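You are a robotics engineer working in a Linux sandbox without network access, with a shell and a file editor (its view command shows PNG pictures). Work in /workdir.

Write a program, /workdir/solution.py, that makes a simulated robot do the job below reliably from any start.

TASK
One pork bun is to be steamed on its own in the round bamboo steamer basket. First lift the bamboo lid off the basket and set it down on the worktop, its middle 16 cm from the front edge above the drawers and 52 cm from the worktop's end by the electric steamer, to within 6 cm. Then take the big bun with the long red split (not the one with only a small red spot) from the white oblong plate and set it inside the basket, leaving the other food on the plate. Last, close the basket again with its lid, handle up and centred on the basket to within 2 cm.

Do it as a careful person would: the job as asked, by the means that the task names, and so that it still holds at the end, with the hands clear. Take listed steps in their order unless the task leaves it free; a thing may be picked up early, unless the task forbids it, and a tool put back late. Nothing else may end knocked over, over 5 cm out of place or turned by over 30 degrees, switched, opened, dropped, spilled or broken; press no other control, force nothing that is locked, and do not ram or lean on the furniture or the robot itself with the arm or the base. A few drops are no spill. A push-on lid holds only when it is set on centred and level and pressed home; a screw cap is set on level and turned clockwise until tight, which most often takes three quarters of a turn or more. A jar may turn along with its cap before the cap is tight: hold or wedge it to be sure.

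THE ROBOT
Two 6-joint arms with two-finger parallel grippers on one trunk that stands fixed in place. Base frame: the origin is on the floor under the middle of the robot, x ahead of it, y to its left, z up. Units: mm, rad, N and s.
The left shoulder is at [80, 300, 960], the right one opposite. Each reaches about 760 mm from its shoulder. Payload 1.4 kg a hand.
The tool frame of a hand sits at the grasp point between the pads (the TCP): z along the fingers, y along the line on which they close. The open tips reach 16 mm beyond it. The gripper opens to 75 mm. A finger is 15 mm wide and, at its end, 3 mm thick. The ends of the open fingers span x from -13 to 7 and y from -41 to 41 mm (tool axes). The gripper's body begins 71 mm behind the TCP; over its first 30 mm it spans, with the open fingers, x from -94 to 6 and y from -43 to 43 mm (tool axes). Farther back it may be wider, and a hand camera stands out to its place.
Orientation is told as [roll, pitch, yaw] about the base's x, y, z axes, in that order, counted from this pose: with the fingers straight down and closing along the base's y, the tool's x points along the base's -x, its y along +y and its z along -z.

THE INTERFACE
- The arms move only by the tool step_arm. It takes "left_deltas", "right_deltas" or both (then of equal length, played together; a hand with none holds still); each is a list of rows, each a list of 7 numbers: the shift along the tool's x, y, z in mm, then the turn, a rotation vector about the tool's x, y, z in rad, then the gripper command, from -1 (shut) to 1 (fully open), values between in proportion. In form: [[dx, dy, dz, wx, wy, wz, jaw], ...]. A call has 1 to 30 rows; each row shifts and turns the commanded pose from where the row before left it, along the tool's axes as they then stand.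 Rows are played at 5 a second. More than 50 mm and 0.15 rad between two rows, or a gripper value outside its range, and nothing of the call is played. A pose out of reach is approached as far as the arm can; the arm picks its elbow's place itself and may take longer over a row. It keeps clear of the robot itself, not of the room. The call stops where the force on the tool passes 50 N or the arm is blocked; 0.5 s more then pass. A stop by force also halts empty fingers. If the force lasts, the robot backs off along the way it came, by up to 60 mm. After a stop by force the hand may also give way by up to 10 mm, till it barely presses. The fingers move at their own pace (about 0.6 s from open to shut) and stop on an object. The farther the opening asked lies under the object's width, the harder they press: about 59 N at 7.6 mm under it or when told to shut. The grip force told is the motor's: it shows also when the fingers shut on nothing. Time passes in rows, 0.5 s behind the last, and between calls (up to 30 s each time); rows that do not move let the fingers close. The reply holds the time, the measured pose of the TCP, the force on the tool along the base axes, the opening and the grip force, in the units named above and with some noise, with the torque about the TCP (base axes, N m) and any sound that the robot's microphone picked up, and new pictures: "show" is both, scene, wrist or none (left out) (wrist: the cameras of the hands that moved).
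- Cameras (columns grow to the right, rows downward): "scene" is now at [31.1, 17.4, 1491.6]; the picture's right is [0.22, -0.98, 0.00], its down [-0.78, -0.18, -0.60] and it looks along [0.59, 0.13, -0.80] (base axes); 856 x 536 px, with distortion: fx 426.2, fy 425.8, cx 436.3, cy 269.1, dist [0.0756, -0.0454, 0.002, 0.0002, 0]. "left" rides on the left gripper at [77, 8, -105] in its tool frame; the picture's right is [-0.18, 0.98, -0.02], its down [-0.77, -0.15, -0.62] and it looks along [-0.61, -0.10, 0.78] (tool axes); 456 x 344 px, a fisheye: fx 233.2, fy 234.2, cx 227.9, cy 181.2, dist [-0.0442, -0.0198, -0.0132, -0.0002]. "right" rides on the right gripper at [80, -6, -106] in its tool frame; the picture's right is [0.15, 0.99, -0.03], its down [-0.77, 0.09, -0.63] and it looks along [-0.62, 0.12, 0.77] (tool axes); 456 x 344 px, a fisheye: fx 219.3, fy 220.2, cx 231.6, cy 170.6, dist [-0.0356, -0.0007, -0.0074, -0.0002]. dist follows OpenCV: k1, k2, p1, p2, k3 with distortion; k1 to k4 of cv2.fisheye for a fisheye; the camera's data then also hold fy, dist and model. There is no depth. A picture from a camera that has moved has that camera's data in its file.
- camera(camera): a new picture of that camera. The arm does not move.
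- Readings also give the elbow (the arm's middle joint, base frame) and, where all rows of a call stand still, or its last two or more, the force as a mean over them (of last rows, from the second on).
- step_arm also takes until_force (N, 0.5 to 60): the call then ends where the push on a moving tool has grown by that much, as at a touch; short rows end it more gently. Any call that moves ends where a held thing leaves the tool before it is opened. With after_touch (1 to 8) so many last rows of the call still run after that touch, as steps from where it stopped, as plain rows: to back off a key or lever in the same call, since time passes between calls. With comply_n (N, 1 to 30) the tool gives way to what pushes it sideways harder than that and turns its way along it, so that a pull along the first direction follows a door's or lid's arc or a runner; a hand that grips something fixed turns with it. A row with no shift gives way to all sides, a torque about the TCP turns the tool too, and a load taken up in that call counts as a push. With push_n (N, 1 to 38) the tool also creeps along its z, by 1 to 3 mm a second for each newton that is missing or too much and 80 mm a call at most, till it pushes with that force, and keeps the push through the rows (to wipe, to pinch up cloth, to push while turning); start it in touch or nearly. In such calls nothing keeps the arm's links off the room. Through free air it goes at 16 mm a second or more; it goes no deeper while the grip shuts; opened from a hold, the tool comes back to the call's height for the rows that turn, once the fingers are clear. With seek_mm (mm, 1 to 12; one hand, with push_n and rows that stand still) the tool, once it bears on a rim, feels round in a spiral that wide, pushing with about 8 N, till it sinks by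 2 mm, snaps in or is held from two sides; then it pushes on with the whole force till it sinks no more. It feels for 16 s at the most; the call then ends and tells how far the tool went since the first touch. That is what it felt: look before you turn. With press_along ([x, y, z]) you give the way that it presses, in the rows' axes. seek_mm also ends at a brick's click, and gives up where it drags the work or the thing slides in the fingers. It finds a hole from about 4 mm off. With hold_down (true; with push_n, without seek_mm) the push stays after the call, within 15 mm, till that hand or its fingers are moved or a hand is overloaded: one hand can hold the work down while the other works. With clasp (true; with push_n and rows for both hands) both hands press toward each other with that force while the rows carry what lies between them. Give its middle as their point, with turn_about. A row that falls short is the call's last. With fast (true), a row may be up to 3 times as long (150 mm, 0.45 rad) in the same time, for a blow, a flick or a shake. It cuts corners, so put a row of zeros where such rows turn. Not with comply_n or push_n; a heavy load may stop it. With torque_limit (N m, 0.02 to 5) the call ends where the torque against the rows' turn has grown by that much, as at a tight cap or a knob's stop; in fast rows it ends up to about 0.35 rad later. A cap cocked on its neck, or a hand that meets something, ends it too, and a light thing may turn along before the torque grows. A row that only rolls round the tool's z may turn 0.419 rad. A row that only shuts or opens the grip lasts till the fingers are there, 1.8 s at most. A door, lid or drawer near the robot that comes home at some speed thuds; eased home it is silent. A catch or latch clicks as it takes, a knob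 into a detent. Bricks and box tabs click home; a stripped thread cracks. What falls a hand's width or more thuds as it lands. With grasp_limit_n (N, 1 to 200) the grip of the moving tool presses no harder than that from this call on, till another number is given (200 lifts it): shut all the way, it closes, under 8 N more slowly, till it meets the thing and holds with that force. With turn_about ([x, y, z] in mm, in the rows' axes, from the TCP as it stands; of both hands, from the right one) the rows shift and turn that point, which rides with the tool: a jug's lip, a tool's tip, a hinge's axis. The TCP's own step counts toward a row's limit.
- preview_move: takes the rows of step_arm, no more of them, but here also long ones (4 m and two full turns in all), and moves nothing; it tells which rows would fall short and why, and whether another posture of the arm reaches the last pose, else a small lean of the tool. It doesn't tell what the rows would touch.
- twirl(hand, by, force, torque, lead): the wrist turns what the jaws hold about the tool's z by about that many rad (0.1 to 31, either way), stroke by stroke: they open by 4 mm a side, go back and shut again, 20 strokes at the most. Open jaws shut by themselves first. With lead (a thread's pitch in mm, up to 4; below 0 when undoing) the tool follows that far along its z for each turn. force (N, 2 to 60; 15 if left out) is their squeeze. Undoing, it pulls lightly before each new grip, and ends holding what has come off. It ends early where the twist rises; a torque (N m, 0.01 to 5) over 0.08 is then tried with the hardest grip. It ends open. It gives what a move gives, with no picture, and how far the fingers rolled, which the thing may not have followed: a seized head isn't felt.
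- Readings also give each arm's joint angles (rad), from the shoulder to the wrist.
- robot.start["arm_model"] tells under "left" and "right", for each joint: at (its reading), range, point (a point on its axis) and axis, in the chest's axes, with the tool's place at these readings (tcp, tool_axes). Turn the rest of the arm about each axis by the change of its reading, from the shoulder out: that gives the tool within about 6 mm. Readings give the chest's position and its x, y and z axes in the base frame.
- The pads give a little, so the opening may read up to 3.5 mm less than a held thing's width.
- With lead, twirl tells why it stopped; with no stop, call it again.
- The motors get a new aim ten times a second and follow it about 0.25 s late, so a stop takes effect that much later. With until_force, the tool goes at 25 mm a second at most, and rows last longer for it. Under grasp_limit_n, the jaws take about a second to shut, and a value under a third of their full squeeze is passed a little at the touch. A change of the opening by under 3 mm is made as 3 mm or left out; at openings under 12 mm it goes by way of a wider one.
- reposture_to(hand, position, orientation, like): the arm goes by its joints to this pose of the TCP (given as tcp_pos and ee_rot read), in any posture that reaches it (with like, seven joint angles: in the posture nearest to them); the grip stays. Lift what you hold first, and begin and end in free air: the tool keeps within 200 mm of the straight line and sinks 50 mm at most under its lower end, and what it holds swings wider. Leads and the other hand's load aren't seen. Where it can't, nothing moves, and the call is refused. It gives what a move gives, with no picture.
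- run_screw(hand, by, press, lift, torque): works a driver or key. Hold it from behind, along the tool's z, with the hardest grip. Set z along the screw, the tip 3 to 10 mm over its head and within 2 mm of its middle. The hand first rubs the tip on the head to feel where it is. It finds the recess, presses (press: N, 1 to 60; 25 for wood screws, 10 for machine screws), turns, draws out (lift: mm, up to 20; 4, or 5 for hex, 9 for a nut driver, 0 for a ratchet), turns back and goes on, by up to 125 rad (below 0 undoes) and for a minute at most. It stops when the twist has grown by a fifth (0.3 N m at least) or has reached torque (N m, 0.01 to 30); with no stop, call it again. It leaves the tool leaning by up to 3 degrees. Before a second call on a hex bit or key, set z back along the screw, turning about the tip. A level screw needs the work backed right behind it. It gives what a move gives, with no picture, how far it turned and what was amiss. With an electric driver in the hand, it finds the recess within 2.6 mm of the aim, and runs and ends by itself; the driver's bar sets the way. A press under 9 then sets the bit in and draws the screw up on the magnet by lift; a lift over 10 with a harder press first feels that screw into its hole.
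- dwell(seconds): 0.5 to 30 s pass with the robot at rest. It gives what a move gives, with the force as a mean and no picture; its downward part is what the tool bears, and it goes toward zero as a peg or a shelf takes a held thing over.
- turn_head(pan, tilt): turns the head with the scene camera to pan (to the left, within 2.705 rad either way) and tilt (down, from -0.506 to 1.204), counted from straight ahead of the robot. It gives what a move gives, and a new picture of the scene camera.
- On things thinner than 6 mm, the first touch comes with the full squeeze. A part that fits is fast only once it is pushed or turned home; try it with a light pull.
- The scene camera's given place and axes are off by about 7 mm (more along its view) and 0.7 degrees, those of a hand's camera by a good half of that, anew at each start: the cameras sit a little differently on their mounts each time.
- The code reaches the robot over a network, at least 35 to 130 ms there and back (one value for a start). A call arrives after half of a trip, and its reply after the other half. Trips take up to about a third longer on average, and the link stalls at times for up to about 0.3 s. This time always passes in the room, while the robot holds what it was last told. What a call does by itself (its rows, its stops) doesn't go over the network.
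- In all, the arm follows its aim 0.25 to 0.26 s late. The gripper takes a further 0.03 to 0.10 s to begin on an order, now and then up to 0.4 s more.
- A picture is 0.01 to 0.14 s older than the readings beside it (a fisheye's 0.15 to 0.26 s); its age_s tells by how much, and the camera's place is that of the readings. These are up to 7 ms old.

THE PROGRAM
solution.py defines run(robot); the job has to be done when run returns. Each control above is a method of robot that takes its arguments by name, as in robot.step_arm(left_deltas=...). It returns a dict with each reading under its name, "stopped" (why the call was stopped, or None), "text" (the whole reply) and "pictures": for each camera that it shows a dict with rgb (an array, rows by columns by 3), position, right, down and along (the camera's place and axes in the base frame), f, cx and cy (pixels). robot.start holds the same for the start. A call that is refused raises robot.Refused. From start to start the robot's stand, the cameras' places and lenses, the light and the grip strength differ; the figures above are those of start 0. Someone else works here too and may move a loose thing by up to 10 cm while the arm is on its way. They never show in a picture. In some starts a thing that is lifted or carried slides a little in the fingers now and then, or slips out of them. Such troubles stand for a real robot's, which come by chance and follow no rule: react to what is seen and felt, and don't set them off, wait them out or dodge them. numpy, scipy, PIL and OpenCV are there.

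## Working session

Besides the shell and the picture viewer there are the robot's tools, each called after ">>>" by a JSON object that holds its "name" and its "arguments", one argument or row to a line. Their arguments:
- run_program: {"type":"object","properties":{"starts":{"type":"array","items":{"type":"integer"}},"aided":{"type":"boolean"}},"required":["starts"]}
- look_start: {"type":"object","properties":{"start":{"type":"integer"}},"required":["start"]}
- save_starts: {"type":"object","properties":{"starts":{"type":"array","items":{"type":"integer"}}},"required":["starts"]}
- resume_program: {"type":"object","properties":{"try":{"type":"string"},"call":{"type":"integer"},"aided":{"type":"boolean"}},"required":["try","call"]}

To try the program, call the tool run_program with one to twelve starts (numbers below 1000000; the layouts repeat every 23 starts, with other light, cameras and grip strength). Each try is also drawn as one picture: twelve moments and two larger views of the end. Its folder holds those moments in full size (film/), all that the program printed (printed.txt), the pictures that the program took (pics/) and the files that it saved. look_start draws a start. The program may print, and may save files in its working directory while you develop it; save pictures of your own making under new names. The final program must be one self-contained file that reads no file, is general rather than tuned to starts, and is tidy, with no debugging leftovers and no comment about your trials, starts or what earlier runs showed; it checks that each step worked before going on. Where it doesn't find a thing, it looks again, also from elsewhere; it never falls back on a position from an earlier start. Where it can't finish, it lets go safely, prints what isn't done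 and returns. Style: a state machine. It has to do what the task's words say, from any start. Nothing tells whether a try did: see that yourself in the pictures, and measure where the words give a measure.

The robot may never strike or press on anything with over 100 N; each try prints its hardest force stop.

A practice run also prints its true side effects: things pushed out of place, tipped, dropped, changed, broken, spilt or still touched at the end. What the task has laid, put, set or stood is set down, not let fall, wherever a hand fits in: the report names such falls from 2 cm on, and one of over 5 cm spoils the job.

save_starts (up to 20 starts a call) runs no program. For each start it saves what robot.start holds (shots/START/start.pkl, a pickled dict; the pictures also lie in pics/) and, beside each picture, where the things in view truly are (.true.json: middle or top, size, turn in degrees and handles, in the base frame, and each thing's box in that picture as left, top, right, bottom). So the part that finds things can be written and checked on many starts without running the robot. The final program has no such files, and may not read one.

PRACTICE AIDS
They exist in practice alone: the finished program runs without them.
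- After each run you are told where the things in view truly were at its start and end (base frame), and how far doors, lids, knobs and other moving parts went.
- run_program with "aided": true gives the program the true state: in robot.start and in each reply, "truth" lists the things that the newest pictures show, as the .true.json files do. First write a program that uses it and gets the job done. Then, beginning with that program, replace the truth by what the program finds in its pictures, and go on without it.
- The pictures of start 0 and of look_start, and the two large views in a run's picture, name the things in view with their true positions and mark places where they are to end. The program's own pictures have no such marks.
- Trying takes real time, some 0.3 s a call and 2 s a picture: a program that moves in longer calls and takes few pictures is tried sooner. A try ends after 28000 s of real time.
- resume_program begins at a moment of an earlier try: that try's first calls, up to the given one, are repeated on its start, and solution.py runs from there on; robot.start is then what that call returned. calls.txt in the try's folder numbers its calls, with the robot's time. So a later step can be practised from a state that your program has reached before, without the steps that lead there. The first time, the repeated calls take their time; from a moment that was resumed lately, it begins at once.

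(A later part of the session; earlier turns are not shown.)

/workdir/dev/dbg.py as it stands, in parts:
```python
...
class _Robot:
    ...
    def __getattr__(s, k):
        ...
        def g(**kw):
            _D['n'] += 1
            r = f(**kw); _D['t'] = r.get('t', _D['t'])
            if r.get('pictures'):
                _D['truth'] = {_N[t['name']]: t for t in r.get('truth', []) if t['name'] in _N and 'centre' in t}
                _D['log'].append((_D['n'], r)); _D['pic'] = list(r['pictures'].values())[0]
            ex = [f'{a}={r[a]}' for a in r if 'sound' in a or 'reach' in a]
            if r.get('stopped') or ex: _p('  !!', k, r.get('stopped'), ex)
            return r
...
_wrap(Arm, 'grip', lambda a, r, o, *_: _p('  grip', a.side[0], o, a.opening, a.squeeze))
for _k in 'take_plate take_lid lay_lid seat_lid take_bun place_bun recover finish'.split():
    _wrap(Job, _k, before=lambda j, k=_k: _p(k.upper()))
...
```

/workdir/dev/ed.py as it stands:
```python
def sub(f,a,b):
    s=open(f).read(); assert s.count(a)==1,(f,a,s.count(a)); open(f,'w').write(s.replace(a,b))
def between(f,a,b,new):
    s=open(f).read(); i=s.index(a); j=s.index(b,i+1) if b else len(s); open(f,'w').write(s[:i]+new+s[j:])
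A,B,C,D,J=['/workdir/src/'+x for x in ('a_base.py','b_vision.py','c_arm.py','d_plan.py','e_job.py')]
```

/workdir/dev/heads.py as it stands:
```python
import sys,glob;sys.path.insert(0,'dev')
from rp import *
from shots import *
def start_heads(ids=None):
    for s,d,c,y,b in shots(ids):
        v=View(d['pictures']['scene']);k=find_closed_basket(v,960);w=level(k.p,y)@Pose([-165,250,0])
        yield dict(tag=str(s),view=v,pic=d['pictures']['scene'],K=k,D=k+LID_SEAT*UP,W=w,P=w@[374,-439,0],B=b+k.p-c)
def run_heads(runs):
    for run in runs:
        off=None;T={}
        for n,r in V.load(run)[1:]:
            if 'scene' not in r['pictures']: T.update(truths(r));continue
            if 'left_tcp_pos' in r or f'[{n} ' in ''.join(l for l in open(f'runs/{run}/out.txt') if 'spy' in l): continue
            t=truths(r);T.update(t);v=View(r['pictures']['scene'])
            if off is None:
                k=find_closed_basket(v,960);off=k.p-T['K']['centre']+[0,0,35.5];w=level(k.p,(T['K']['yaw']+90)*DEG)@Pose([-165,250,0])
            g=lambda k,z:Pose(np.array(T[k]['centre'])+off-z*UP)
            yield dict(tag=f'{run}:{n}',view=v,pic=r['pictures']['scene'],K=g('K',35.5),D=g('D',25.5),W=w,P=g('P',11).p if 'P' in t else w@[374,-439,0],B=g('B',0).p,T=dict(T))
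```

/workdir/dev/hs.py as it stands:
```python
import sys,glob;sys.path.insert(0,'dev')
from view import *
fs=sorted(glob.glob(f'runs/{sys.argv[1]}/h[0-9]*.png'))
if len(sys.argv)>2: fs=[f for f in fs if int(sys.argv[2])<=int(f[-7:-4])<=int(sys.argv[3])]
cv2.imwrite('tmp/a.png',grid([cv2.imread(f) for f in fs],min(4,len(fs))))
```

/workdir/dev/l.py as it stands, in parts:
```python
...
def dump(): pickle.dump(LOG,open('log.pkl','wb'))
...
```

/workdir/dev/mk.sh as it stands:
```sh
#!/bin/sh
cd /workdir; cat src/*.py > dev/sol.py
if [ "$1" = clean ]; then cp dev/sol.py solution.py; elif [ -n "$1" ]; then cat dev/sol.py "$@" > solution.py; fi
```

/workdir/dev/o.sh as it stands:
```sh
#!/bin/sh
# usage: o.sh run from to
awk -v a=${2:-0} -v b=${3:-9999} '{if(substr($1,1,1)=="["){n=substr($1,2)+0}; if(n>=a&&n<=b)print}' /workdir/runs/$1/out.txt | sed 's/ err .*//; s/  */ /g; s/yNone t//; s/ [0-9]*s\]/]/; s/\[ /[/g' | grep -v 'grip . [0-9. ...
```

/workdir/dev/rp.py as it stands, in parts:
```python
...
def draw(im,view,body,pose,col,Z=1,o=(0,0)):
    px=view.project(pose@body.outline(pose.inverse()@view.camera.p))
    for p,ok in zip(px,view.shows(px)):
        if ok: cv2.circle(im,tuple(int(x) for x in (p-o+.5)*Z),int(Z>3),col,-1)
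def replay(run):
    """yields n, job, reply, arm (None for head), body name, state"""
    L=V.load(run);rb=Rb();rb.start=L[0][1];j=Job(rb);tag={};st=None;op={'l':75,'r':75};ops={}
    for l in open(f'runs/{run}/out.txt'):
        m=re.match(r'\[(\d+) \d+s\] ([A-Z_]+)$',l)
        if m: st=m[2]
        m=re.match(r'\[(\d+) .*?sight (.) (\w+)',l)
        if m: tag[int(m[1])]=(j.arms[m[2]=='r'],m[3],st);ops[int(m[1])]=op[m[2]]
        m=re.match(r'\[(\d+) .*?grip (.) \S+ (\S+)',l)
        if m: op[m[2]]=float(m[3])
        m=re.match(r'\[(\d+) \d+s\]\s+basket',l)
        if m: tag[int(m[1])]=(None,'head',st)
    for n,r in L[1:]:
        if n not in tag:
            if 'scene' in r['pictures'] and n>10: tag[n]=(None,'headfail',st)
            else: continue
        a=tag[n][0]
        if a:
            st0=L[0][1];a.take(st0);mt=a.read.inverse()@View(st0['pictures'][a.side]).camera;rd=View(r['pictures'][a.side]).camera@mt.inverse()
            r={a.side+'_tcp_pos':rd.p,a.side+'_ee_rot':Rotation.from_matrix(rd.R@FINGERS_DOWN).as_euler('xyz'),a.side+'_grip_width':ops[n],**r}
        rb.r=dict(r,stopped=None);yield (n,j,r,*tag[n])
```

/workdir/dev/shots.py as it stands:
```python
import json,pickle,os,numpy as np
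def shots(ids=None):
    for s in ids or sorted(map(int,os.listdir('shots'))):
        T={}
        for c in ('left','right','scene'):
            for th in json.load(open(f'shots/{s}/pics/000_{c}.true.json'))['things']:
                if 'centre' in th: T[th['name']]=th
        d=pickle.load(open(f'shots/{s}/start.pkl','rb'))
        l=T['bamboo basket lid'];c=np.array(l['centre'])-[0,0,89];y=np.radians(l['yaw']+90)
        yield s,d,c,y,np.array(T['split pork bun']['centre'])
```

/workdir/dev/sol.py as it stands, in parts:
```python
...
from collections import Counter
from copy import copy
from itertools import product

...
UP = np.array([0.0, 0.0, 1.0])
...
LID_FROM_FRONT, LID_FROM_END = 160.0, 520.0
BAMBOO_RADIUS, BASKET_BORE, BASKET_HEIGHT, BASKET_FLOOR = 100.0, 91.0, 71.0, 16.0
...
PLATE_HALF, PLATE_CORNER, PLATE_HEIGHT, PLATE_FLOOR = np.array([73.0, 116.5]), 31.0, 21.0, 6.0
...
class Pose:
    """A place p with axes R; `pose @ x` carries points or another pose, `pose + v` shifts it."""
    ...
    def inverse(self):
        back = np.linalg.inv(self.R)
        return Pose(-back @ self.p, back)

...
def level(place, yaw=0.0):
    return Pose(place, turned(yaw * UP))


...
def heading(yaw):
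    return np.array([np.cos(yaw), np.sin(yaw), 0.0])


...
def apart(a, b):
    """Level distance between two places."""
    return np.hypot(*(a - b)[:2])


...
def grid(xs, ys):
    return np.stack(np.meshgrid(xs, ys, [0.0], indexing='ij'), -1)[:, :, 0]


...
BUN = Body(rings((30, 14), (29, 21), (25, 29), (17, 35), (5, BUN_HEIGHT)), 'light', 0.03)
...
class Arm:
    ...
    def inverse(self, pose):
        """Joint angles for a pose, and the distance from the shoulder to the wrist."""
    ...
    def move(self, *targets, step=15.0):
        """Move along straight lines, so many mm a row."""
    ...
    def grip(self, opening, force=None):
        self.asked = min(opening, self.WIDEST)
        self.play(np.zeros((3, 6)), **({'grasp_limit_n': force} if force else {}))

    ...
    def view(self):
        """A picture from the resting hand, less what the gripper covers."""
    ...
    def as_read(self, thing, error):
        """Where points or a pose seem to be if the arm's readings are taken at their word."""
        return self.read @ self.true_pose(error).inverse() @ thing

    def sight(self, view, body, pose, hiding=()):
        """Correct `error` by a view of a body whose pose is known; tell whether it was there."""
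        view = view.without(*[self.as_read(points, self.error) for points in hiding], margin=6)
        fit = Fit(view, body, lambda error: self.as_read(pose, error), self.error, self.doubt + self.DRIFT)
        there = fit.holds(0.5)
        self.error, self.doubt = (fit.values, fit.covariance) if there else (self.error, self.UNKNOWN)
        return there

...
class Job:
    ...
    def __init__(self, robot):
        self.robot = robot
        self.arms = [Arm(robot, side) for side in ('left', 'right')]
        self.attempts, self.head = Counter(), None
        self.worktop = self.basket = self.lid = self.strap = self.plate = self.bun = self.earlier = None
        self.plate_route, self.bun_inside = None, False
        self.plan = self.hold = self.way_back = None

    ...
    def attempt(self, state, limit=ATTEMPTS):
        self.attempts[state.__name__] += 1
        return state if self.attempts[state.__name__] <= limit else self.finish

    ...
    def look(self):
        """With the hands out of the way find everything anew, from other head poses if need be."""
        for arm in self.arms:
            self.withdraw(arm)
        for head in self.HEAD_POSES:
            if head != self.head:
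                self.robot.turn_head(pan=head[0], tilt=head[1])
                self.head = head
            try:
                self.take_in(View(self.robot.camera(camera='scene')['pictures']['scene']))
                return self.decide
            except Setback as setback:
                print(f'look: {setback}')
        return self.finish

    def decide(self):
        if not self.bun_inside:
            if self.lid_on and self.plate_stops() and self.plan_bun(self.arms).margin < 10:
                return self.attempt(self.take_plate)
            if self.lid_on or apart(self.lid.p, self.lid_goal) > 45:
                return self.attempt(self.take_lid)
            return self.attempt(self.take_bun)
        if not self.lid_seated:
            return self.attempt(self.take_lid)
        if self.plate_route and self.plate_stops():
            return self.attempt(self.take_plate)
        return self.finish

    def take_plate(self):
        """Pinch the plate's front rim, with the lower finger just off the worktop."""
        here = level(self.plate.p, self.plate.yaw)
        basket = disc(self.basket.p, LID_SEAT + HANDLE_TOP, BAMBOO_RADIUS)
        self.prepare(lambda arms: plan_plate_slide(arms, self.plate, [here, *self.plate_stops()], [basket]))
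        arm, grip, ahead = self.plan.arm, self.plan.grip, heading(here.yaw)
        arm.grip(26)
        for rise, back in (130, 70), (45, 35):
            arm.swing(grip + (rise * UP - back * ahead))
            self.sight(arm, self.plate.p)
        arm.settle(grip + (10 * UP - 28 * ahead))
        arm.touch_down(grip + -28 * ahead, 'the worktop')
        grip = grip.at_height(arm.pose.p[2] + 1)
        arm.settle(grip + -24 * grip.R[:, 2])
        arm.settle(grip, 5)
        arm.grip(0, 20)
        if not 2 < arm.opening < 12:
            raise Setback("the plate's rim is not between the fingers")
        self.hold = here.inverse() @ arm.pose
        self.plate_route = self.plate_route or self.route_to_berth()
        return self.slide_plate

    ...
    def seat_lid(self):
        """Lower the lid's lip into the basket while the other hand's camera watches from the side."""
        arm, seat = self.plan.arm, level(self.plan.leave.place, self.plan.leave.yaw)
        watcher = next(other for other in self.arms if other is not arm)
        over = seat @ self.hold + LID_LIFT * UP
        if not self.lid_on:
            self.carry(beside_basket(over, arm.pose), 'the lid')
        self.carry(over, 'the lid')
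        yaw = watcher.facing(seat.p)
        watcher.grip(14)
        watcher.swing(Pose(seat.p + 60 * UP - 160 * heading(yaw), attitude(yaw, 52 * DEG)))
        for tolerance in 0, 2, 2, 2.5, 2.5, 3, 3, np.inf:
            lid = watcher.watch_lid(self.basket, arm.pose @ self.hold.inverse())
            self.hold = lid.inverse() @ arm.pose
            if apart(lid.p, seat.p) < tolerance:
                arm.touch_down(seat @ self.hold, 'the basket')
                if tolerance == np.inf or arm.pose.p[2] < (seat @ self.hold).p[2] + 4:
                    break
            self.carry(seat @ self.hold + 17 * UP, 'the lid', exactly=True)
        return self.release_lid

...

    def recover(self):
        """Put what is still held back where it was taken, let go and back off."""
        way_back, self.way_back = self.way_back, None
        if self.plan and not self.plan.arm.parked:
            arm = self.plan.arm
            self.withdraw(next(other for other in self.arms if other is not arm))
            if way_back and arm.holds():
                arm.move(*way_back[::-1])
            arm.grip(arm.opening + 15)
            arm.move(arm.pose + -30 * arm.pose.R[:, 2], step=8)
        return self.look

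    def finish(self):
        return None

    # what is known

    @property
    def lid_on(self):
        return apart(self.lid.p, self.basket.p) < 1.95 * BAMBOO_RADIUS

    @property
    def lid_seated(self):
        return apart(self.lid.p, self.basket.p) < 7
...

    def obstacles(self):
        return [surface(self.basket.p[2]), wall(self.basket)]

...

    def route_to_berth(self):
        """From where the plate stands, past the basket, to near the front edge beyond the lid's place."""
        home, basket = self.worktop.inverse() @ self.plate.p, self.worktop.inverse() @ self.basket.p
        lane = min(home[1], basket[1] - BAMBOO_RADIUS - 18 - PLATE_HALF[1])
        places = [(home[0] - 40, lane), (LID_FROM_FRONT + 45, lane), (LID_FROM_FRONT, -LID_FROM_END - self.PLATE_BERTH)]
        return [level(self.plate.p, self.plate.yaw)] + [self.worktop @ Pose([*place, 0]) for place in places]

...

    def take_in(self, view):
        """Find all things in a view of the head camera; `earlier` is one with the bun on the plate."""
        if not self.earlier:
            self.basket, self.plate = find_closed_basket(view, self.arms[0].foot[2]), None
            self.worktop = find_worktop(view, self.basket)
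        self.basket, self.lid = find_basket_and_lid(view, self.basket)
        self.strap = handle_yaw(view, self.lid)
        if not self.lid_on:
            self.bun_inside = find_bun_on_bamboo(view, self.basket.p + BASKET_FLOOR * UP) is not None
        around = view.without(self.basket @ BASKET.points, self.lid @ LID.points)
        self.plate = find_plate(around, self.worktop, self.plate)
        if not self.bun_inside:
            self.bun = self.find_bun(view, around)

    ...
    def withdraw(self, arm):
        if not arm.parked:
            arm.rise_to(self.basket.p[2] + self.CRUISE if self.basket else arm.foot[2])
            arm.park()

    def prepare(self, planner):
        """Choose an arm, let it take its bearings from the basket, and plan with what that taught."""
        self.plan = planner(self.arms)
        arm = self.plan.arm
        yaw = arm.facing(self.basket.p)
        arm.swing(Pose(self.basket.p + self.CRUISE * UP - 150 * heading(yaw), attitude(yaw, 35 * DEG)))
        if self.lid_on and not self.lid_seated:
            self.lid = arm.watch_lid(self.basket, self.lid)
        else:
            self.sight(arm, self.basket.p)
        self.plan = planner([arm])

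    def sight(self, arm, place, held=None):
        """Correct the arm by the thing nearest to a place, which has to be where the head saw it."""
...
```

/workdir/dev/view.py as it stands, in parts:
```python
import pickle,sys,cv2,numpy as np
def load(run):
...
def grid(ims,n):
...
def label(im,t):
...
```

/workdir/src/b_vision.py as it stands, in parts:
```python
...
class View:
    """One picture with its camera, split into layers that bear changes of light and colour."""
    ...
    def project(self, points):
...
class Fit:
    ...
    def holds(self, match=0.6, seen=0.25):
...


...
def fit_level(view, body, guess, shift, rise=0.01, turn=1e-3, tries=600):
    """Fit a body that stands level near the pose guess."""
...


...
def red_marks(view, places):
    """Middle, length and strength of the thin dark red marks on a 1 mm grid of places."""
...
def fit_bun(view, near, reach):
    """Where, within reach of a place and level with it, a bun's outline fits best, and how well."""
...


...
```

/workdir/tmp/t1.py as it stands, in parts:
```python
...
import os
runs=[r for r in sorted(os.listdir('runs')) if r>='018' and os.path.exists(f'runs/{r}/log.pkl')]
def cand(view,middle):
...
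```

```bash
cd /workdir && dev/o.sh 030_start23 78 200 | cut -c1-170
```

```text
[79] basket [163.8 -247.7 0. ] lid [164.2 -517. -0. ] [-0. 0.] strap -40 plate [159.3 -768.1] 0.2 bun [130.8 -722.1 6. ]
[79] truth D [157.9 -525.6 29.7] y-44.0 t0 B [121.9 -729.6 26.7]  K [159.9 -254.6 39.7] y-90.0 t0 P [152.9 -778.6 15.7] y-90.0 t0
[79] TAKE_BUN
[79] plan_bun_move right m 11 take m43 y1 l45 leave m5 y42 l50
[82] sight r BASKET True 1.00 0.88 chi 0.4 d [0.6 -0.7 -1.6]
[82] plan_bun_move right m 11 take m43 y1 l45 leave m5 y42 l50
[85] sight r PLATE True 0.85 1.00 chi 4.1 d [-1. 4.2 0.3]
[88] sight r PLATE True 0.92 1.00 chi 0.2 d [0.4 -1. 0.9]
[89] grip r 72 71.6 0.1
[93] sight r PLATE True 0.95 0.85 chi 0.6 d [-2. -1.2 0.7]
[96] grip r 48 46.4 0.9
[99] grip r 75 75.1 0.1
[100] grip r 45 44.9 0.1
place_bun: TEST bun let go at (130, 530)
[100] RECOVER
[101] grip r 41.5 41.8 0.1
[104] grip r 31.0 31.9 0.1
[105] grip r 27.5 27.8 0.1
[107] grip r 38.8 38.9 0.1
[112] basket [163.7 -247.7 0. ] lid [164.3 -517. 0. ] [-0. 0.] strap -34 plate [159.5 -768.1] 0.1 bun [134.5 -535.5 35. ]
[112] truth D [157.9 -525.6 29.7] y-44.0 t0 B [122.9 -539.6 58.7]  K [159.9 -254.6 39.7] y-90.0 t0 P [152.9 -778.6 15.7] y-90.0 t0
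[112] TAKE_BUN
[112] plan_bun_move right m 11 take m32 y18 l45 leave m5 y42 l50
[115] sight r BASKET True 0.96 0.86 chi 1.6 d [2. -2. -3.1]
[115] plan_bun_move right m 11 take m32 y18 l45 leave m5 y42 l50
[118] sight r LID True 1.00 0.80 chi 1.9 d [-2.3 2.1 4.4]
[121] sight r LID True 0.99 0.94 chi 0.1 d [-0.8 0. 0.2]
[122] grip r 72 71.9 0.1
[126] sight r LID True 0.95 0.72 chi 0.4 d [0.6 -1.6 -1.6]
[128] grip r 48 47.6 0.9
[132] grip r 45 44.4 0.1
place_bun: TEST bun let go at (90, 390)
[132] RECOVER
[136] grip r 31.0 29.6 0.1
[138] grip r 24.0 22.6 0.1
[144] basket [163.7 -247.7 0. ] lid [166.4 -520.5 0. ] [-0. 0.] strap -38 plate [159.4 -768.2] 0.1 bun [97.5 -390. 0. ]
[144] truth D [160.9 -528.6 29.7] y-43.0 t0 B [90.9 -394.6 20.7]  K [159.9 -254.6 39.7] y-90.0 t0 P [152.9 -778.6 15.7] y-90.0 t0
[144] TAKE_BUN
[144] plan_bun_move left m 15 take m15 y-6 l30 leave m14 y-19 l36
[147] sight l BASKET True 0.99 0.85 chi 1.0 d [-0.7 -2.3 -2.6]
[147] plan_bun_move left m 15 take m15 y-6 l30 leave m14 y-19 l36
[150] sight l LID True 1.00 0.69 chi 1.6 d [-0.3 2.2 2.5]
[153] sight l LID True 0.98 0.72 chi 0.6 d [-1.2 -0.2 1.9]
[154] grip l 72 71.9 0.1
[157] sight l LID True 0.95 0.71 chi 1.1 d [1.2 2.4 0.8]
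[161] grip l 48 47.6 1.6
[164] grip l 75 74.5 0.1
[165] grip l 45 44.4 1.0
place_bun: TEST bun let go at (250, 380)
[165] RECOVER
[167] grip l 59.4 59.2 0.1
[172] basket [133.2 -314.9 0. ] lid [166.3 -520.4 -0.2] [0.3 0.7] strap -38 plate [159.4 -768.1] 0.0 bun True
[172] truth D [160.9 -528.6 29.7] y-43.0 t0 B [102.9 -351.6 38.7]  K [129.9 -322.6 39.7] y-98.0 t0 P [152.9 -778.6 15.7] y-90.0 t0
[172] TAKE_LID
[172] plan_lid_move right m 15 take m41 y-38 l51 leave m15 y39 l52
[175] sight r BASKET True 1.00 0.87 chi 0.5 d [1.5 0.1 -1.4]
[175] plan_lid_move right m 16 take m42 y-38 l51 leave m16 y39 l52
[176] grip r 50 50.8 0.1
[179] sight r LID True 1.00 0.63 chi 0.8 d [-1.1 3.8 0.9]
[182] sight r LID True 0.97 0.72 chi 0.7 d [1.2 -0.8 0.6]
[191] touch r None [2.1 1.3 -0. ]
[193] grip r 0 7.2 48.5
[196] SEAT_LID
[199] grip l 14 15.1 0.1
```

View /workdir/runs/030_start23/film.png

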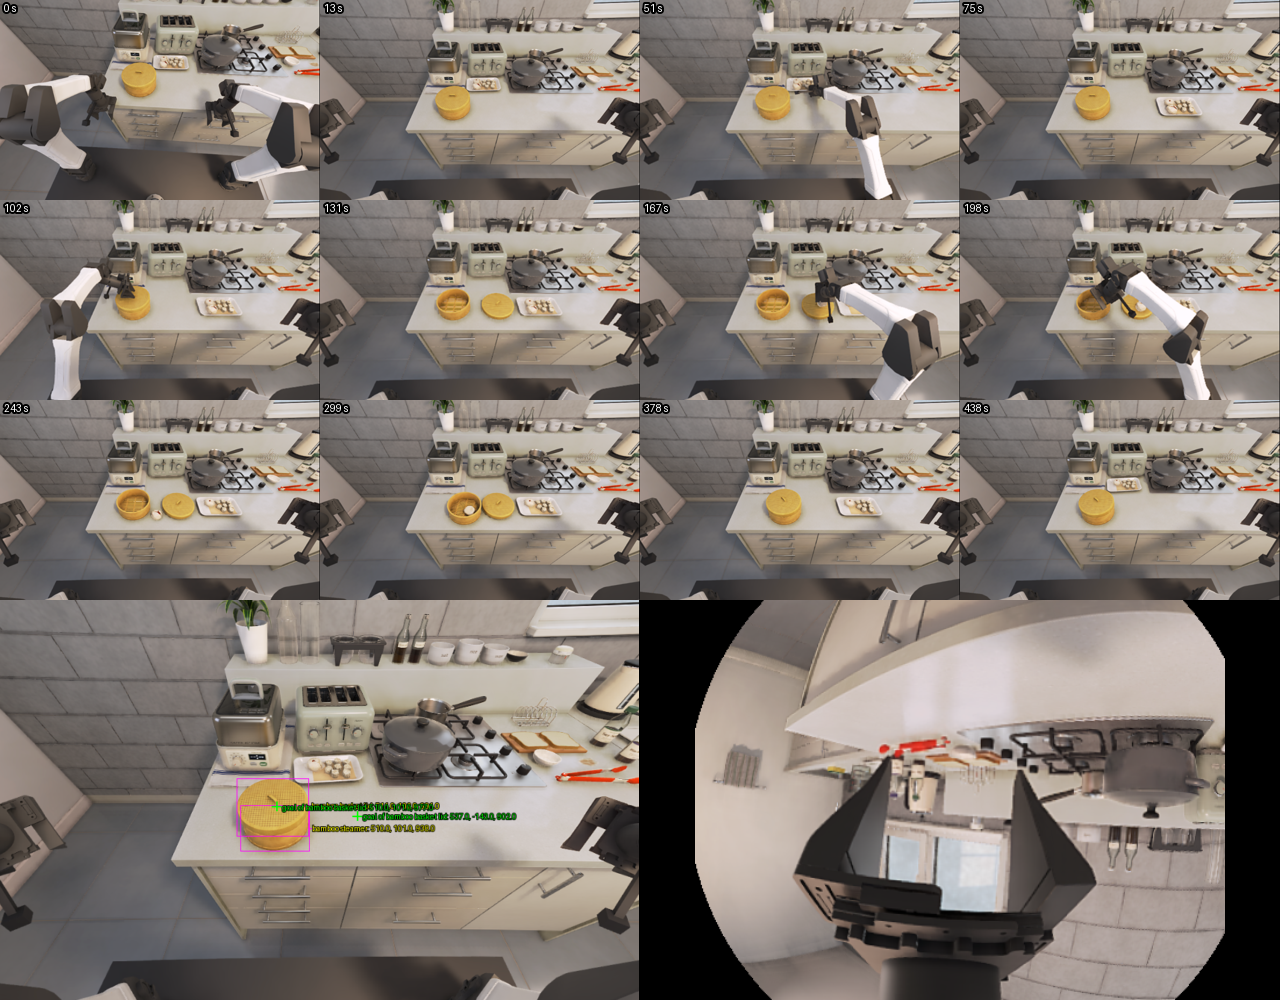

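```bash
cd /workdir && dev/o.sh 030_start23 190 260 | cut -c1-170; python3 dev/hs.py 030_start23 147 215
```

```text
[191] touch r None [2.1 1.3 -0. ]
[193] grip r 0 7.2 48.5
[196] SEAT_LID
[199] grip l 14 15.1 0.1
[202] sight l BASKET True 0.99 0.68 chi 1.3 d [1.3 -1.8 -3.5]
[202] sight l BASKET True 0.98 0.71 chi 0.3 d [-0. -0.1 -0.8]
[202] watch 0.76 0.38 guess [-2.9 -1.7 92.1] seen [-4.5 -8. 89.3] [0.7 1.9] true (array([-4., -7., 80.]), 1)
[207] sight l BASKET True 0.99 0.63 chi 0.1 d [0.2 -0.2 -0.5]
[207] sight l BASKET True 0.99 0.64 chi 0.0 d [-0.1 0.1 -0.2]
[207] watch 1.00 0.31 guess [0. -0.8 79.1] seen [-1.1 0.6 80.1] [-2. -1.7] true (array([-2., 3., 69.]), 1)
[213] touch r None [1.4 1. 3.3]
[221] basket [133.1 -315.7 0. ] lid [132.5 -313.1 63.5] [-0. -0.2] strap 34 plate [159.5 -768.1] 0.1 bun True
[221] truth D [130.9 -319.6 92.7] y39.0 t0 B [102.9 -351.6 38.7]  K [129.9 -322.6 39.7] y-98.0 t0 P [152.9 -778.6 15.7] y-90.0 t0
[221] TAKE_PLATE
[221] plan_plate_slide right m -5
[224] sight r CLOSED_BASKET True 0.97 0.80 chi 0.5 d [-0.9 -2.6 0.1]
[224] plan_plate_slide right m -5
[228] sight r PLATE True 0.97 0.66 chi 4.4 d [0.6 5.6 5.5]
[231] sight r PLATE True 0.82 0.61 chi 10.3 d [5.1 -4.2 -5.5]
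[239] touch r None [0.4 0.7 -2.8]
[243] grip r 0 4.9 19.4
[247] grip r 19 19.1 0.1
[253] basket [131. -274.3 0. ] lid [131.5 -273.9 63.6] [0.1 0.1] strap 42 plate [370.3 -440.1] 4.3 bun True
[253] truth D [128.9 -279.6 92.7] y46.0 t0 B [103.9 -314.6 38.7]  K [127.9 -280.6 39.7] y-91.0 t0
[253] FINISH
```

View /workdir/tmp/a.png

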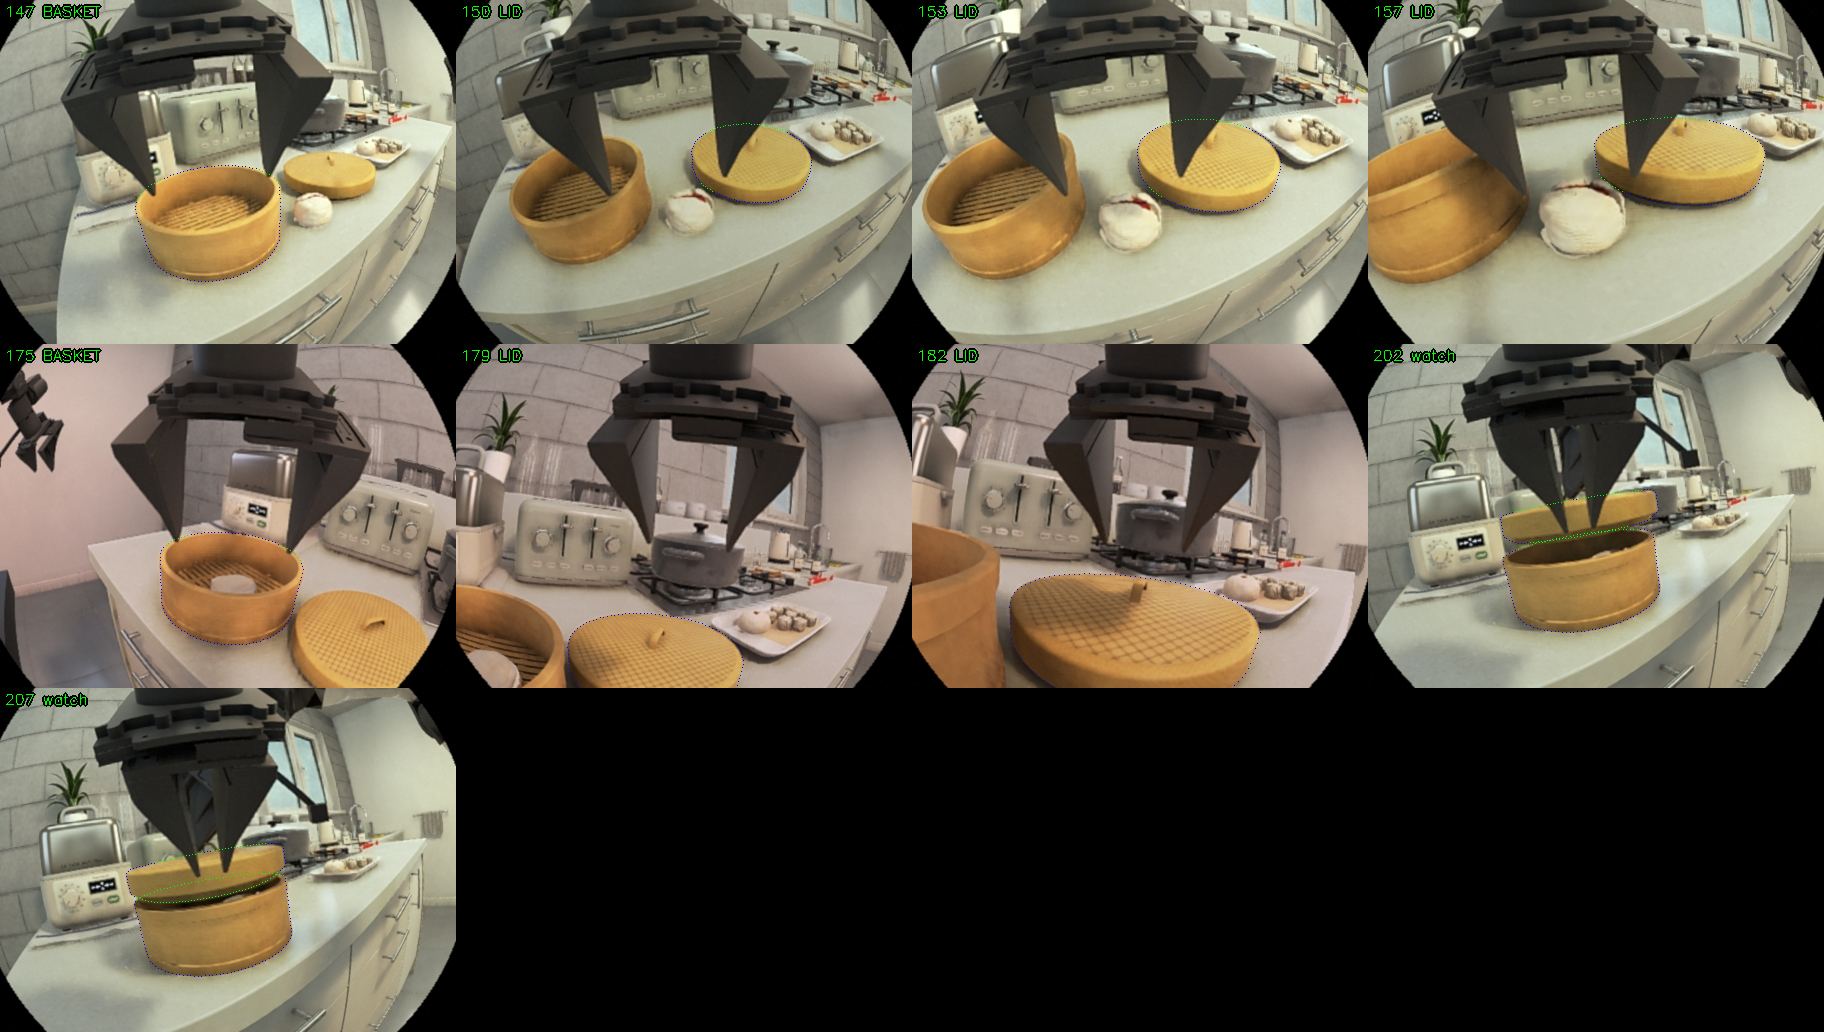

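```bash
cd /workdir && export OMP_NUM_THREADS=1 && cat > tmp/t2.py <<'E'
import sys;sys.path.insert(0,'dev')
from heads import *
hs=list(run_heads(['030_start23']))
ims=[]
for h in (hs[0],hs[-3]):
    g=h['W']@grid(np.arange(600,-30,-1.0),-np.arange(-30,950,1.0))
    px=h['view'].project(g).astype(np.float32)
    im=cv2.remap(np.ascontiguousarray(h['pic']['rgb'][:,:,::-1]),px[...,0],px[...,1],cv2.INTER_CUBIC)
    for u in range(0,600,100): cv2.putText(im,str(u),(0,600-u),0,.4,(0,0,255)); im[600-u,::6]=(0,0,255)
    for v in range(0,950,100): cv2.putText(im,str(v),(v+30,625),0,.4,(0,0,255)); im[::6,v+30]=(0,0,255)
    ims.append(im)
cv2.imwrite('tmp/a.png',np.hstack(ims))
E
python3 tmp/t2.py
```

```text
(no output)
```

View /workdir/tmp/a.png

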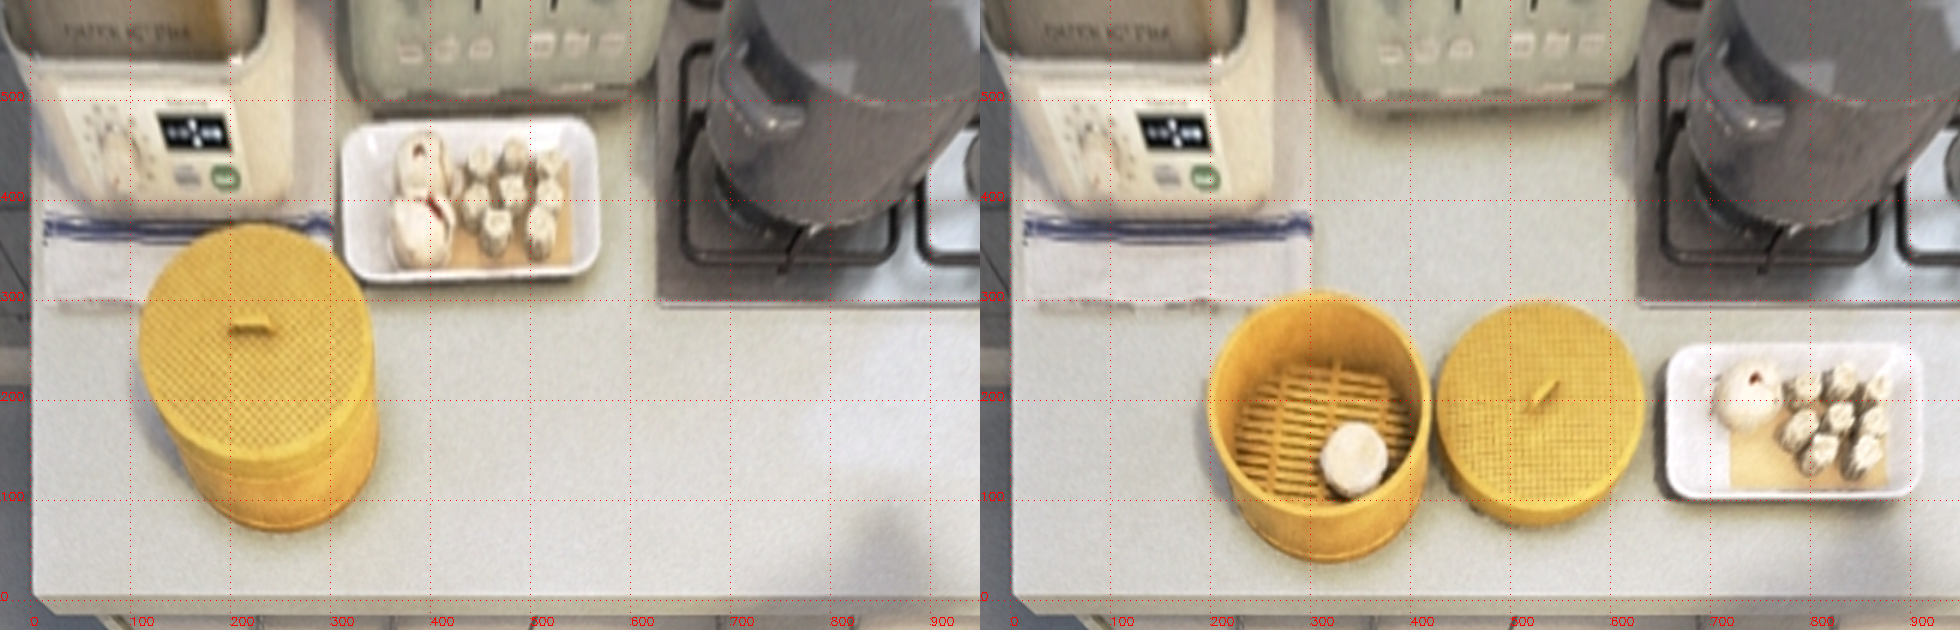

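```bash
cd /workdir && export OMP_NUM_THREADS=1 && cat > tmp/e.py <<'E'
import sys;sys.path.insert(0,'dev')
from ed import *
sub(J,"self.plate_route, self.bun_inside = None, False","self.plate_home, self.bun_inside = None, False")
sub(J,"if self.plate_route and self.plate_stops():","if self.plate_home and self.plate_stops():")
sub(J,"self.plate_route = self.plate_route or self.route_to_berth()","self.plate_home = self.plate_home or here")
between(J,"    def route_to_berth(self):","    def take_in(",'''    def plate_route(self):
        """From the plate's home, mostly forward and round the basket, to a berth beyond the lid's place."""
        start = self.plate_home or level(self.plate.p, self.plate.yaw)
        home, basket = (self.worktop.inverse() @ each.p for each in (start, self.basket))
        depths = np.linspace(home[0], LID_FROM_FRONT + 45, 5)[1:]
        inset, gap = PLATE_HALF - PLATE_CORNER, BAMBOO_RADIUS + PLATE_CORNER + 18
        lanes = basket[1] - inset[1] - np.sqrt(gap ** 2 - np.clip(depths - inset[0] - basket[0], 0, gap) ** 2)
        lanes = np.clip(lanes, home[1] - 0.65 * np.abs(home[0] - depths), home[1])
        places = [*zip(depths, lanes), (LID_FROM_FRONT, -LID_FROM_END - self.PLATE_BERTH)]
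        return [start] + [self.worktop @ Pose([*place, 0]) for place in places]

    def plate_stops(self):
        """What is left of the plate's route: out to its berth or, once the bun is in the basket, home."""
        route, here = self.plate_route()[::-1 if self.bun_inside else 1], self.plate.p
        if apart(here, route[-1].p) < 20:
            return []
        detours = [apart(a.p, here) + apart(here, b.p) - apart(a.p, b.p) for a, b in zip(route, route[1:])]
        return route[np.argmin(detours) + 1:]

''')
between(J,"    def recover(self):","    # what is known",'''    def recover(self):
        self.let_go()
        return self.look

    def give_up(self):
        with suppress(Setback, self.robot.Refused):
            self.let_go()
        for arm in self.arms:
            with suppress(Setback, self.robot.Refused):
                self.withdraw(arm)
        if not self.bun_inside:
            print('Not done: the split bun is not in the basket.')
        if self.lid and not self.lid_seated:
            print('Not done: the lid is not back on the basket.')
        if self.plate_home and apart(self.plate.p, self.plate_home.p) > 20:
            print('Not done: the plate is not back in its place.')
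        print('The job is given up.')

''')
sub(J,'''            return self.attempt(self.take_plate)
        return self.finish
''','''            return self.attempt(self.take_plate)
        print('Done: the split bun is in the basket and the lid is on.')
        return None
''')
sub(J,"<= limit else self.finish","<= limit else self.give_up")
sub(J,'''                print(f'look: {setback}')
        return self.finish''','''                print(f'look: {setback}')
        return self.give_up''')
sub(J,'''    def prepare(self, planner):''','''    def let_go(self):
        """Put what is still held back where it was taken, open the fingers and back off."""
        way_back, self.way_back = self.way_back, None
        if self.plan and not self.plan.arm.parked:
            arm = self.plan.arm
            self.withdraw(self.other(arm))
            if way_back and arm.holds():
                arm.move(*way_back[::-1])
            arm.grip(arm.opening + 15)
            arm.move(arm.pose + -30 * arm.pose.R[:, 2], step=8)

    def prepare(self, planner):''')
sub(J,"        watcher = next(other for other in self.arms if other is not arm)\n","        watcher = self.other(arm)\n")
sub(J,"    def obstacles(self):",'''    def other(self, arm):
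        return next(each for each in self.arms if each is not arm)

    def obstacles(self):''')
sub(A,"from copy import copy\n","from contextlib import suppress\nfrom copy import copy\n")
sub('dev/dbg.py','recover finish','recover give_up')
E
python3 tmp/e.py; dev/mk.sh; cat dev/bunpics.py
cat > tmp/t3.py <<'E'
import sys;sys.path.insert(0,'dev')
from rp import *
import os,pickle
runs=[r for r in sorted(os.listdir('runs')) if r>='018' and r[:3] not in('029','027','028') and os.path.exists(f'runs/{r}/log.pkl')]
out=[]
for run in runs:
  try:
    for n,j,r,a,name,st in replay(run):
        if a is None:
            if name=='head': j.take_in(View(r['pictures']['scene']))
            if j.bun_inside: break
            continue
        a.asked=r[a.side+'_grip_width'] if r[a.side+'_grip_width']<73 else 75
        pose={'BASKET':j.basket,'CLOSED_BASKET':j.basket,'LID':j.lid,'PLATE':j.plate}[name]
        try: j.sight(a,pose.p)
        except Setback: continue
        if st=='TAKE_BUN' and name!='BASKET':
            out.append((run,n,a.view(),r['pictures'][a.side]['rgb'],a.as_read(Pose(j.bun),a.error),a.pose.p[2]-j.bun[2]))
  except Exception as e: print(run,repr(e))
pickle.dump(out,open('tmp/BV.pkl','wb'));print(len(out))
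E
timeout 560 python3 tmp/t3.py
```

```text
import sys;sys.path.insert(0,'dev')
from rp import *
ims=[]
for run in sys.argv[1:]:
    row=[]
    for n,r in V.load(run)[1:]:
        T=truths(r)
        if 'B' in T and 'K' in T and apart(np.array(T['B']['centre']),np.array(T['K']['centre']))<80:
            cam,p=list(r['pictures'].items())[0];v=View(p);c=v.project(np.array(T['B']['centre'])).astype(int);h=24 if cam=='scene' else 40
            im=cv2.resize(cv2.getRectSubPix(V.bgr(p),(2*h,2*h),(float(c[0]),float(c[1]))),(240,240),interpolation=2)
            row.append(V.label(im if cam=='scene' else im[::-1,::-1],f'{run[4:]} {n}'));last=T['B']
    ims+=row[:2]+row[5:][-1:];print(last)
cv2.imwrite('tmp/b.png',V.grid(ims,6))
019_start14 KeyError('right_gripper_force')
019_start16 KeyError('left_gripper_force')
022_start12 KeyError('right_gripper_force')
023_start11 KeyError('right_gripper_force')
023_start15 KeyError('right_gripper_force')
023_start16 KeyError('left_gripper_force')
023_start18 KeyError('right_gripper_force')
023_start2 KeyError('right_gripper_force')
023_start3 KeyError('right_gripper_force')
026_start15 KeyError('BOTH')
030_start23 KeyError('right_gripper_force')
0
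```

```bash
cd /workdir && export OMP_NUM_THREADS=1 && sed -i "s/a.side+'_grip_width':ops\[n\],/a.side+'_grip_width':ops[n],a.side+'_gripper_force':0,/" dev/rp.py && sed -i "s/pose={'BASKET'/pose={'BOTH':j.basket,'BASKET'/" tmp/t3.py && timeout 560 python3 tmp/t3.py
cat > tmp/t4.py <<'E'
import sys;sys.path.insert(0,'dev')
from rp import *
import pickle
out=pickle.load(open('tmp/BV.pkl','rb'));ims=[]
for run,n,v,rgb,b,h in out:
    p,s=fit_bun(v,b.p,10)
    oth=[fit_bun(v,b.p+45*heading(w),10)[1] for w in np.arange(0,6.2,np.pi/3)]
    f=fit_level(v,BUN,b,4,1,tries=100)
    print(run,n,'h%.0f'%h,'%.2f'%s,(p-b.p)[:2],'others %.2f'%max(oth),'fit %.2f %.2f'%(f.match,f.seen),(f.pose.p-b.p)[:2])
    im=np.ascontiguousarray(rgb[:,:,::-1]);draw(im,v,BUN,b,(255,0,0));draw(im,v,BUN,Pose(p),(0,0,255))
    c=v.project(b.p+20*UP);im=cv2.resize(cv2.getRectSubPix(im,(130,130),(float(c[0]),float(c[1]))),(200,200))[::-1,::-1]
    ims.append(V.label(np.ascontiguousarray(im),f'{run[4:]} {n}'))
cv2.imwrite('tmp/a.png',V.grid(ims,9))
E
python3 tmp/t4.py
```

```text
022_start12 Setback('the plate is not in sight')
023_start11 Setback('the plate is not in sight')
023_start15 Setback('the plate is not in sight')
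023_start18 Setback('the plate is not in sight')
023_start2 Setback('the plate is not in sight')
026_start15 Setback('the plate is not in sight')
030_start23 Setback('the plate is not in sight')
6
019_start14 53 h147 0.65 [-2.  0.] others 0.48 fit 0.53 1.00 [-1.2 -0.5]
019_start14 56 h102 0.62 [1. 1.] others 0.50 fit 0.46 1.00 [-1.4  1.2]
019_start16 89 h145 0.67 [0. 0.] others 0.57 fit 0.55 1.00 [-2.8  0. ]
019_start16 92 h102 0.61 [0. 0.] others 0.54 fit 0.46 1.00 [-2.2 10. ]
023_start16 151 h152 0.70 [-1.  5.] others 0.38 fit 0.47 1.00 [-3.2  8. ]
023_start16 154 h107 0.65 [1. 4.] others 0.41 fit 0.51 1.00 [-0.1  3.1]
```

```bash
cd /workdir && export OMP_NUM_THREADS=1 && sed -i "s/if name=='head': j.take_in/if name=='head': j.plate=None;j.take_in/" tmp/t3.py && timeout 560 python3 tmp/t3.py
cat > tmp/t4.py <<'E'
import sys;sys.path.insert(0,'dev')
from rp import *
import pickle
out=pickle.load(open('tmp/BV.pkl','rb'));ims=[]
for run,n,v,rgb,b,h in out:
    p,s=fit_bun(v,b.p,10)
    oth=[fit_bun(v,b.p+45*heading(w),10)[1] for w in np.arange(0,6.2,np.pi/3)]
    m=[((mid-b.p)[:2].round(),round(l),round(float(st),2)) for mid,l,st in red_marks(v,b.p+34*UP+grid(*[np.arange(-40.,41)]*2))]
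    print(run,n,'h%.0f'%h,'%.2f'%s,(p-b.p)[:2],'others %.2f'%max(oth),*[f'{a} L{l} s{st}' for a,l,st in m])
    im=np.ascontiguousarray(rgb[:,:,::-1]);draw(im,v,BUN,b,(255,0,0));draw(im,v,BUN,Pose(p),(0,0,255))
    c=v.project(b.p+20*UP);im=cv2.resize(cv2.getRectSubPix(im,(130,130),(float(c[0]),float(c[1]))),(200,200))[::-1,::-1]
    ims.append(V.label(np.ascontiguousarray(im),f'{run[4:]} {n}'))
cv2.imwrite('tmp/a.png',V.grid(ims,9))
E
python3 tmp/t4.py
```

```text
36
019_start14 53 h147 0.65 [-2.  0.] others 0.48 [ -6. -11.] L26 s0.56
019_start14 56 h102 0.62 [1. 1.] others 0.49 [ -8. -12.] L26 s0.49 [ -4. -31.] L49 s0.1
019_start16 89 h145 0.67 [0. 0.] others 0.57 [ -3. -12.] L30 s0.52
019_start16 92 h102 0.61 [0. 0.] others 0.54 [ -4. -12.] L32 s0.53
022_start12 89 h146 0.73 [-2.  9.] others 0.44 [ -5. -11.] L26 s0.65
022_start12 92 h108 0.63 [-1.  8.] others 0.40 [ -7. -11.] L24 s0.71
023_start11 92 h153 0.70 [2. 2.] others 0.43 [-3. -9.] L24 s0.64 [ 21. -39.] L24 s0.14
023_start11 95 h105 0.59 [ 0. 10.] others 0.42 [-3. -9.] L27 s0.61 [ 17. -38.] L19 s0.14
023_start15 86 h147 0.58 [-2.  8.] others 0.48 [ -0. -10.] L23 s0.67 [ 31. -37.] L11 s0.1
023_start15 89 h103 0.58 [-2.  7.] others 0.49 [ -0. -11.] L24 s0.64
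023_start15 116 h147 0.52 [0. 0.] others 0.51 [  1. -10.] L24 s0.69
023_start15 119 h106 0.50 [-3.  3.] others 0.51 [  1. -11.] L24 s0.69
023_start15 147 h146 0.54 [ 3. -3.] others 0.52 [  4. -14.] L24 s0.7
023_start15 150 h107 0.58 [-9.  4.] others 0.47 [  3. -15.] L23 s0.67
023_start15 176 h144 0.59 [-2.  1.] others 0.26 [  1. -13.] L23 s0.7
023_start15 179 h107 0.53 [-3.  0.] others 0.21 [  2. -14.] L23 s0.7
023_start16 151 h148 0.69 [0. 1.] others 0.50 [-2. -9.] L24 s0.79 [ 17. -27.] L44 s0.15
023_start16 154 h103 0.63 [ 0. -1.] others 0.44 [ -2. -10.] L25 s0.81
023_start18 91 h144 0.69 [1. 3.] others 0.43 [ -8. -35.] L28 s0.13 [-1. -7.] L22 s0.57 [ 28. -35.] L18 s0.13
023_start18 94 h102 0.67 [1. 5.] others 0.43 [-11. -34.] L28 s0.13 [-1. -7.] L22 s0.56 [ 24. -34.] L17 s0.15
023_start18 111 h141 0.77 [0. 3.] others 0.44 [ -6. -35.] L27 s0.13 [-0. -8.] L21 s0.64 [ 29. -35.] L19 s0.14
023_start18 114 h100 0.68 [-1.  4.] others 0.44 [-11. -34.] L30 s0.12 [-11. -34.] L30 s0.12 [-1. -8.] L23 s0.62 [ 23. -33.] L15 s0.18
023_start2 85 h149 0.79 [1. 0.] others 0.48 [ -3. -10.] L25 s0.65 [ 22. -38.] L12 s0.12
023_start2 88 h106 0.75 [0. 1.] others 0.47 [ -3. -10.] L26 s0.64 [ 25. -35.] L28 s0.14
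026_start15 84 h148 0.59 [1. 0.] others 0.48 [ 1. -9.] L24 s0.61
026_start15 87 h106 0.52 [-2.  8.] others 0.49 [  1. -10.] L25 s0.64
026_start15 96 h56 0.65 [2. 7.] others 0.53 [-12. -17.] L33 s0.12
030_start23 85 h146 0.76 [2. 1.] others 0.42 [ -0. -10.] L22 s0.74
030_start23 88 h106 0.69 [2. 2.] others 0.43 [ -0. -10.] L24 s0.73
030_start23 93 h59 0.46 [ 3. -2.] others 0.40 [ -5. -13.] L23 s0.38 [ 36. -29.] L19 s0.1
030_start23 118 h149 0.82 [3. 5.] others 0.17 [-3. -7.] L27 s0.93
030_start23 121 h103 0.70 [5. 5.] others 0.18 [-3. -7.] L30 s0.93
030_start23 126 h57 0.61 [-9.  3.] others 0.21 [-1. -7.] L43 s0.85
030_start23 150 h142 0.75 [-10.   0.] others 0.16 [ -9. -10.] L21 s0.68
030_start23 153 h105 0.74 [-9.  2.] others 0.23 [-8. -9.] L21 s0.8
030_start23 157 h58 0.56 [-9.  4.] others 0.14 [-20.  35.] L36 s0.12 [-5. -9.] L23 s0.65
```

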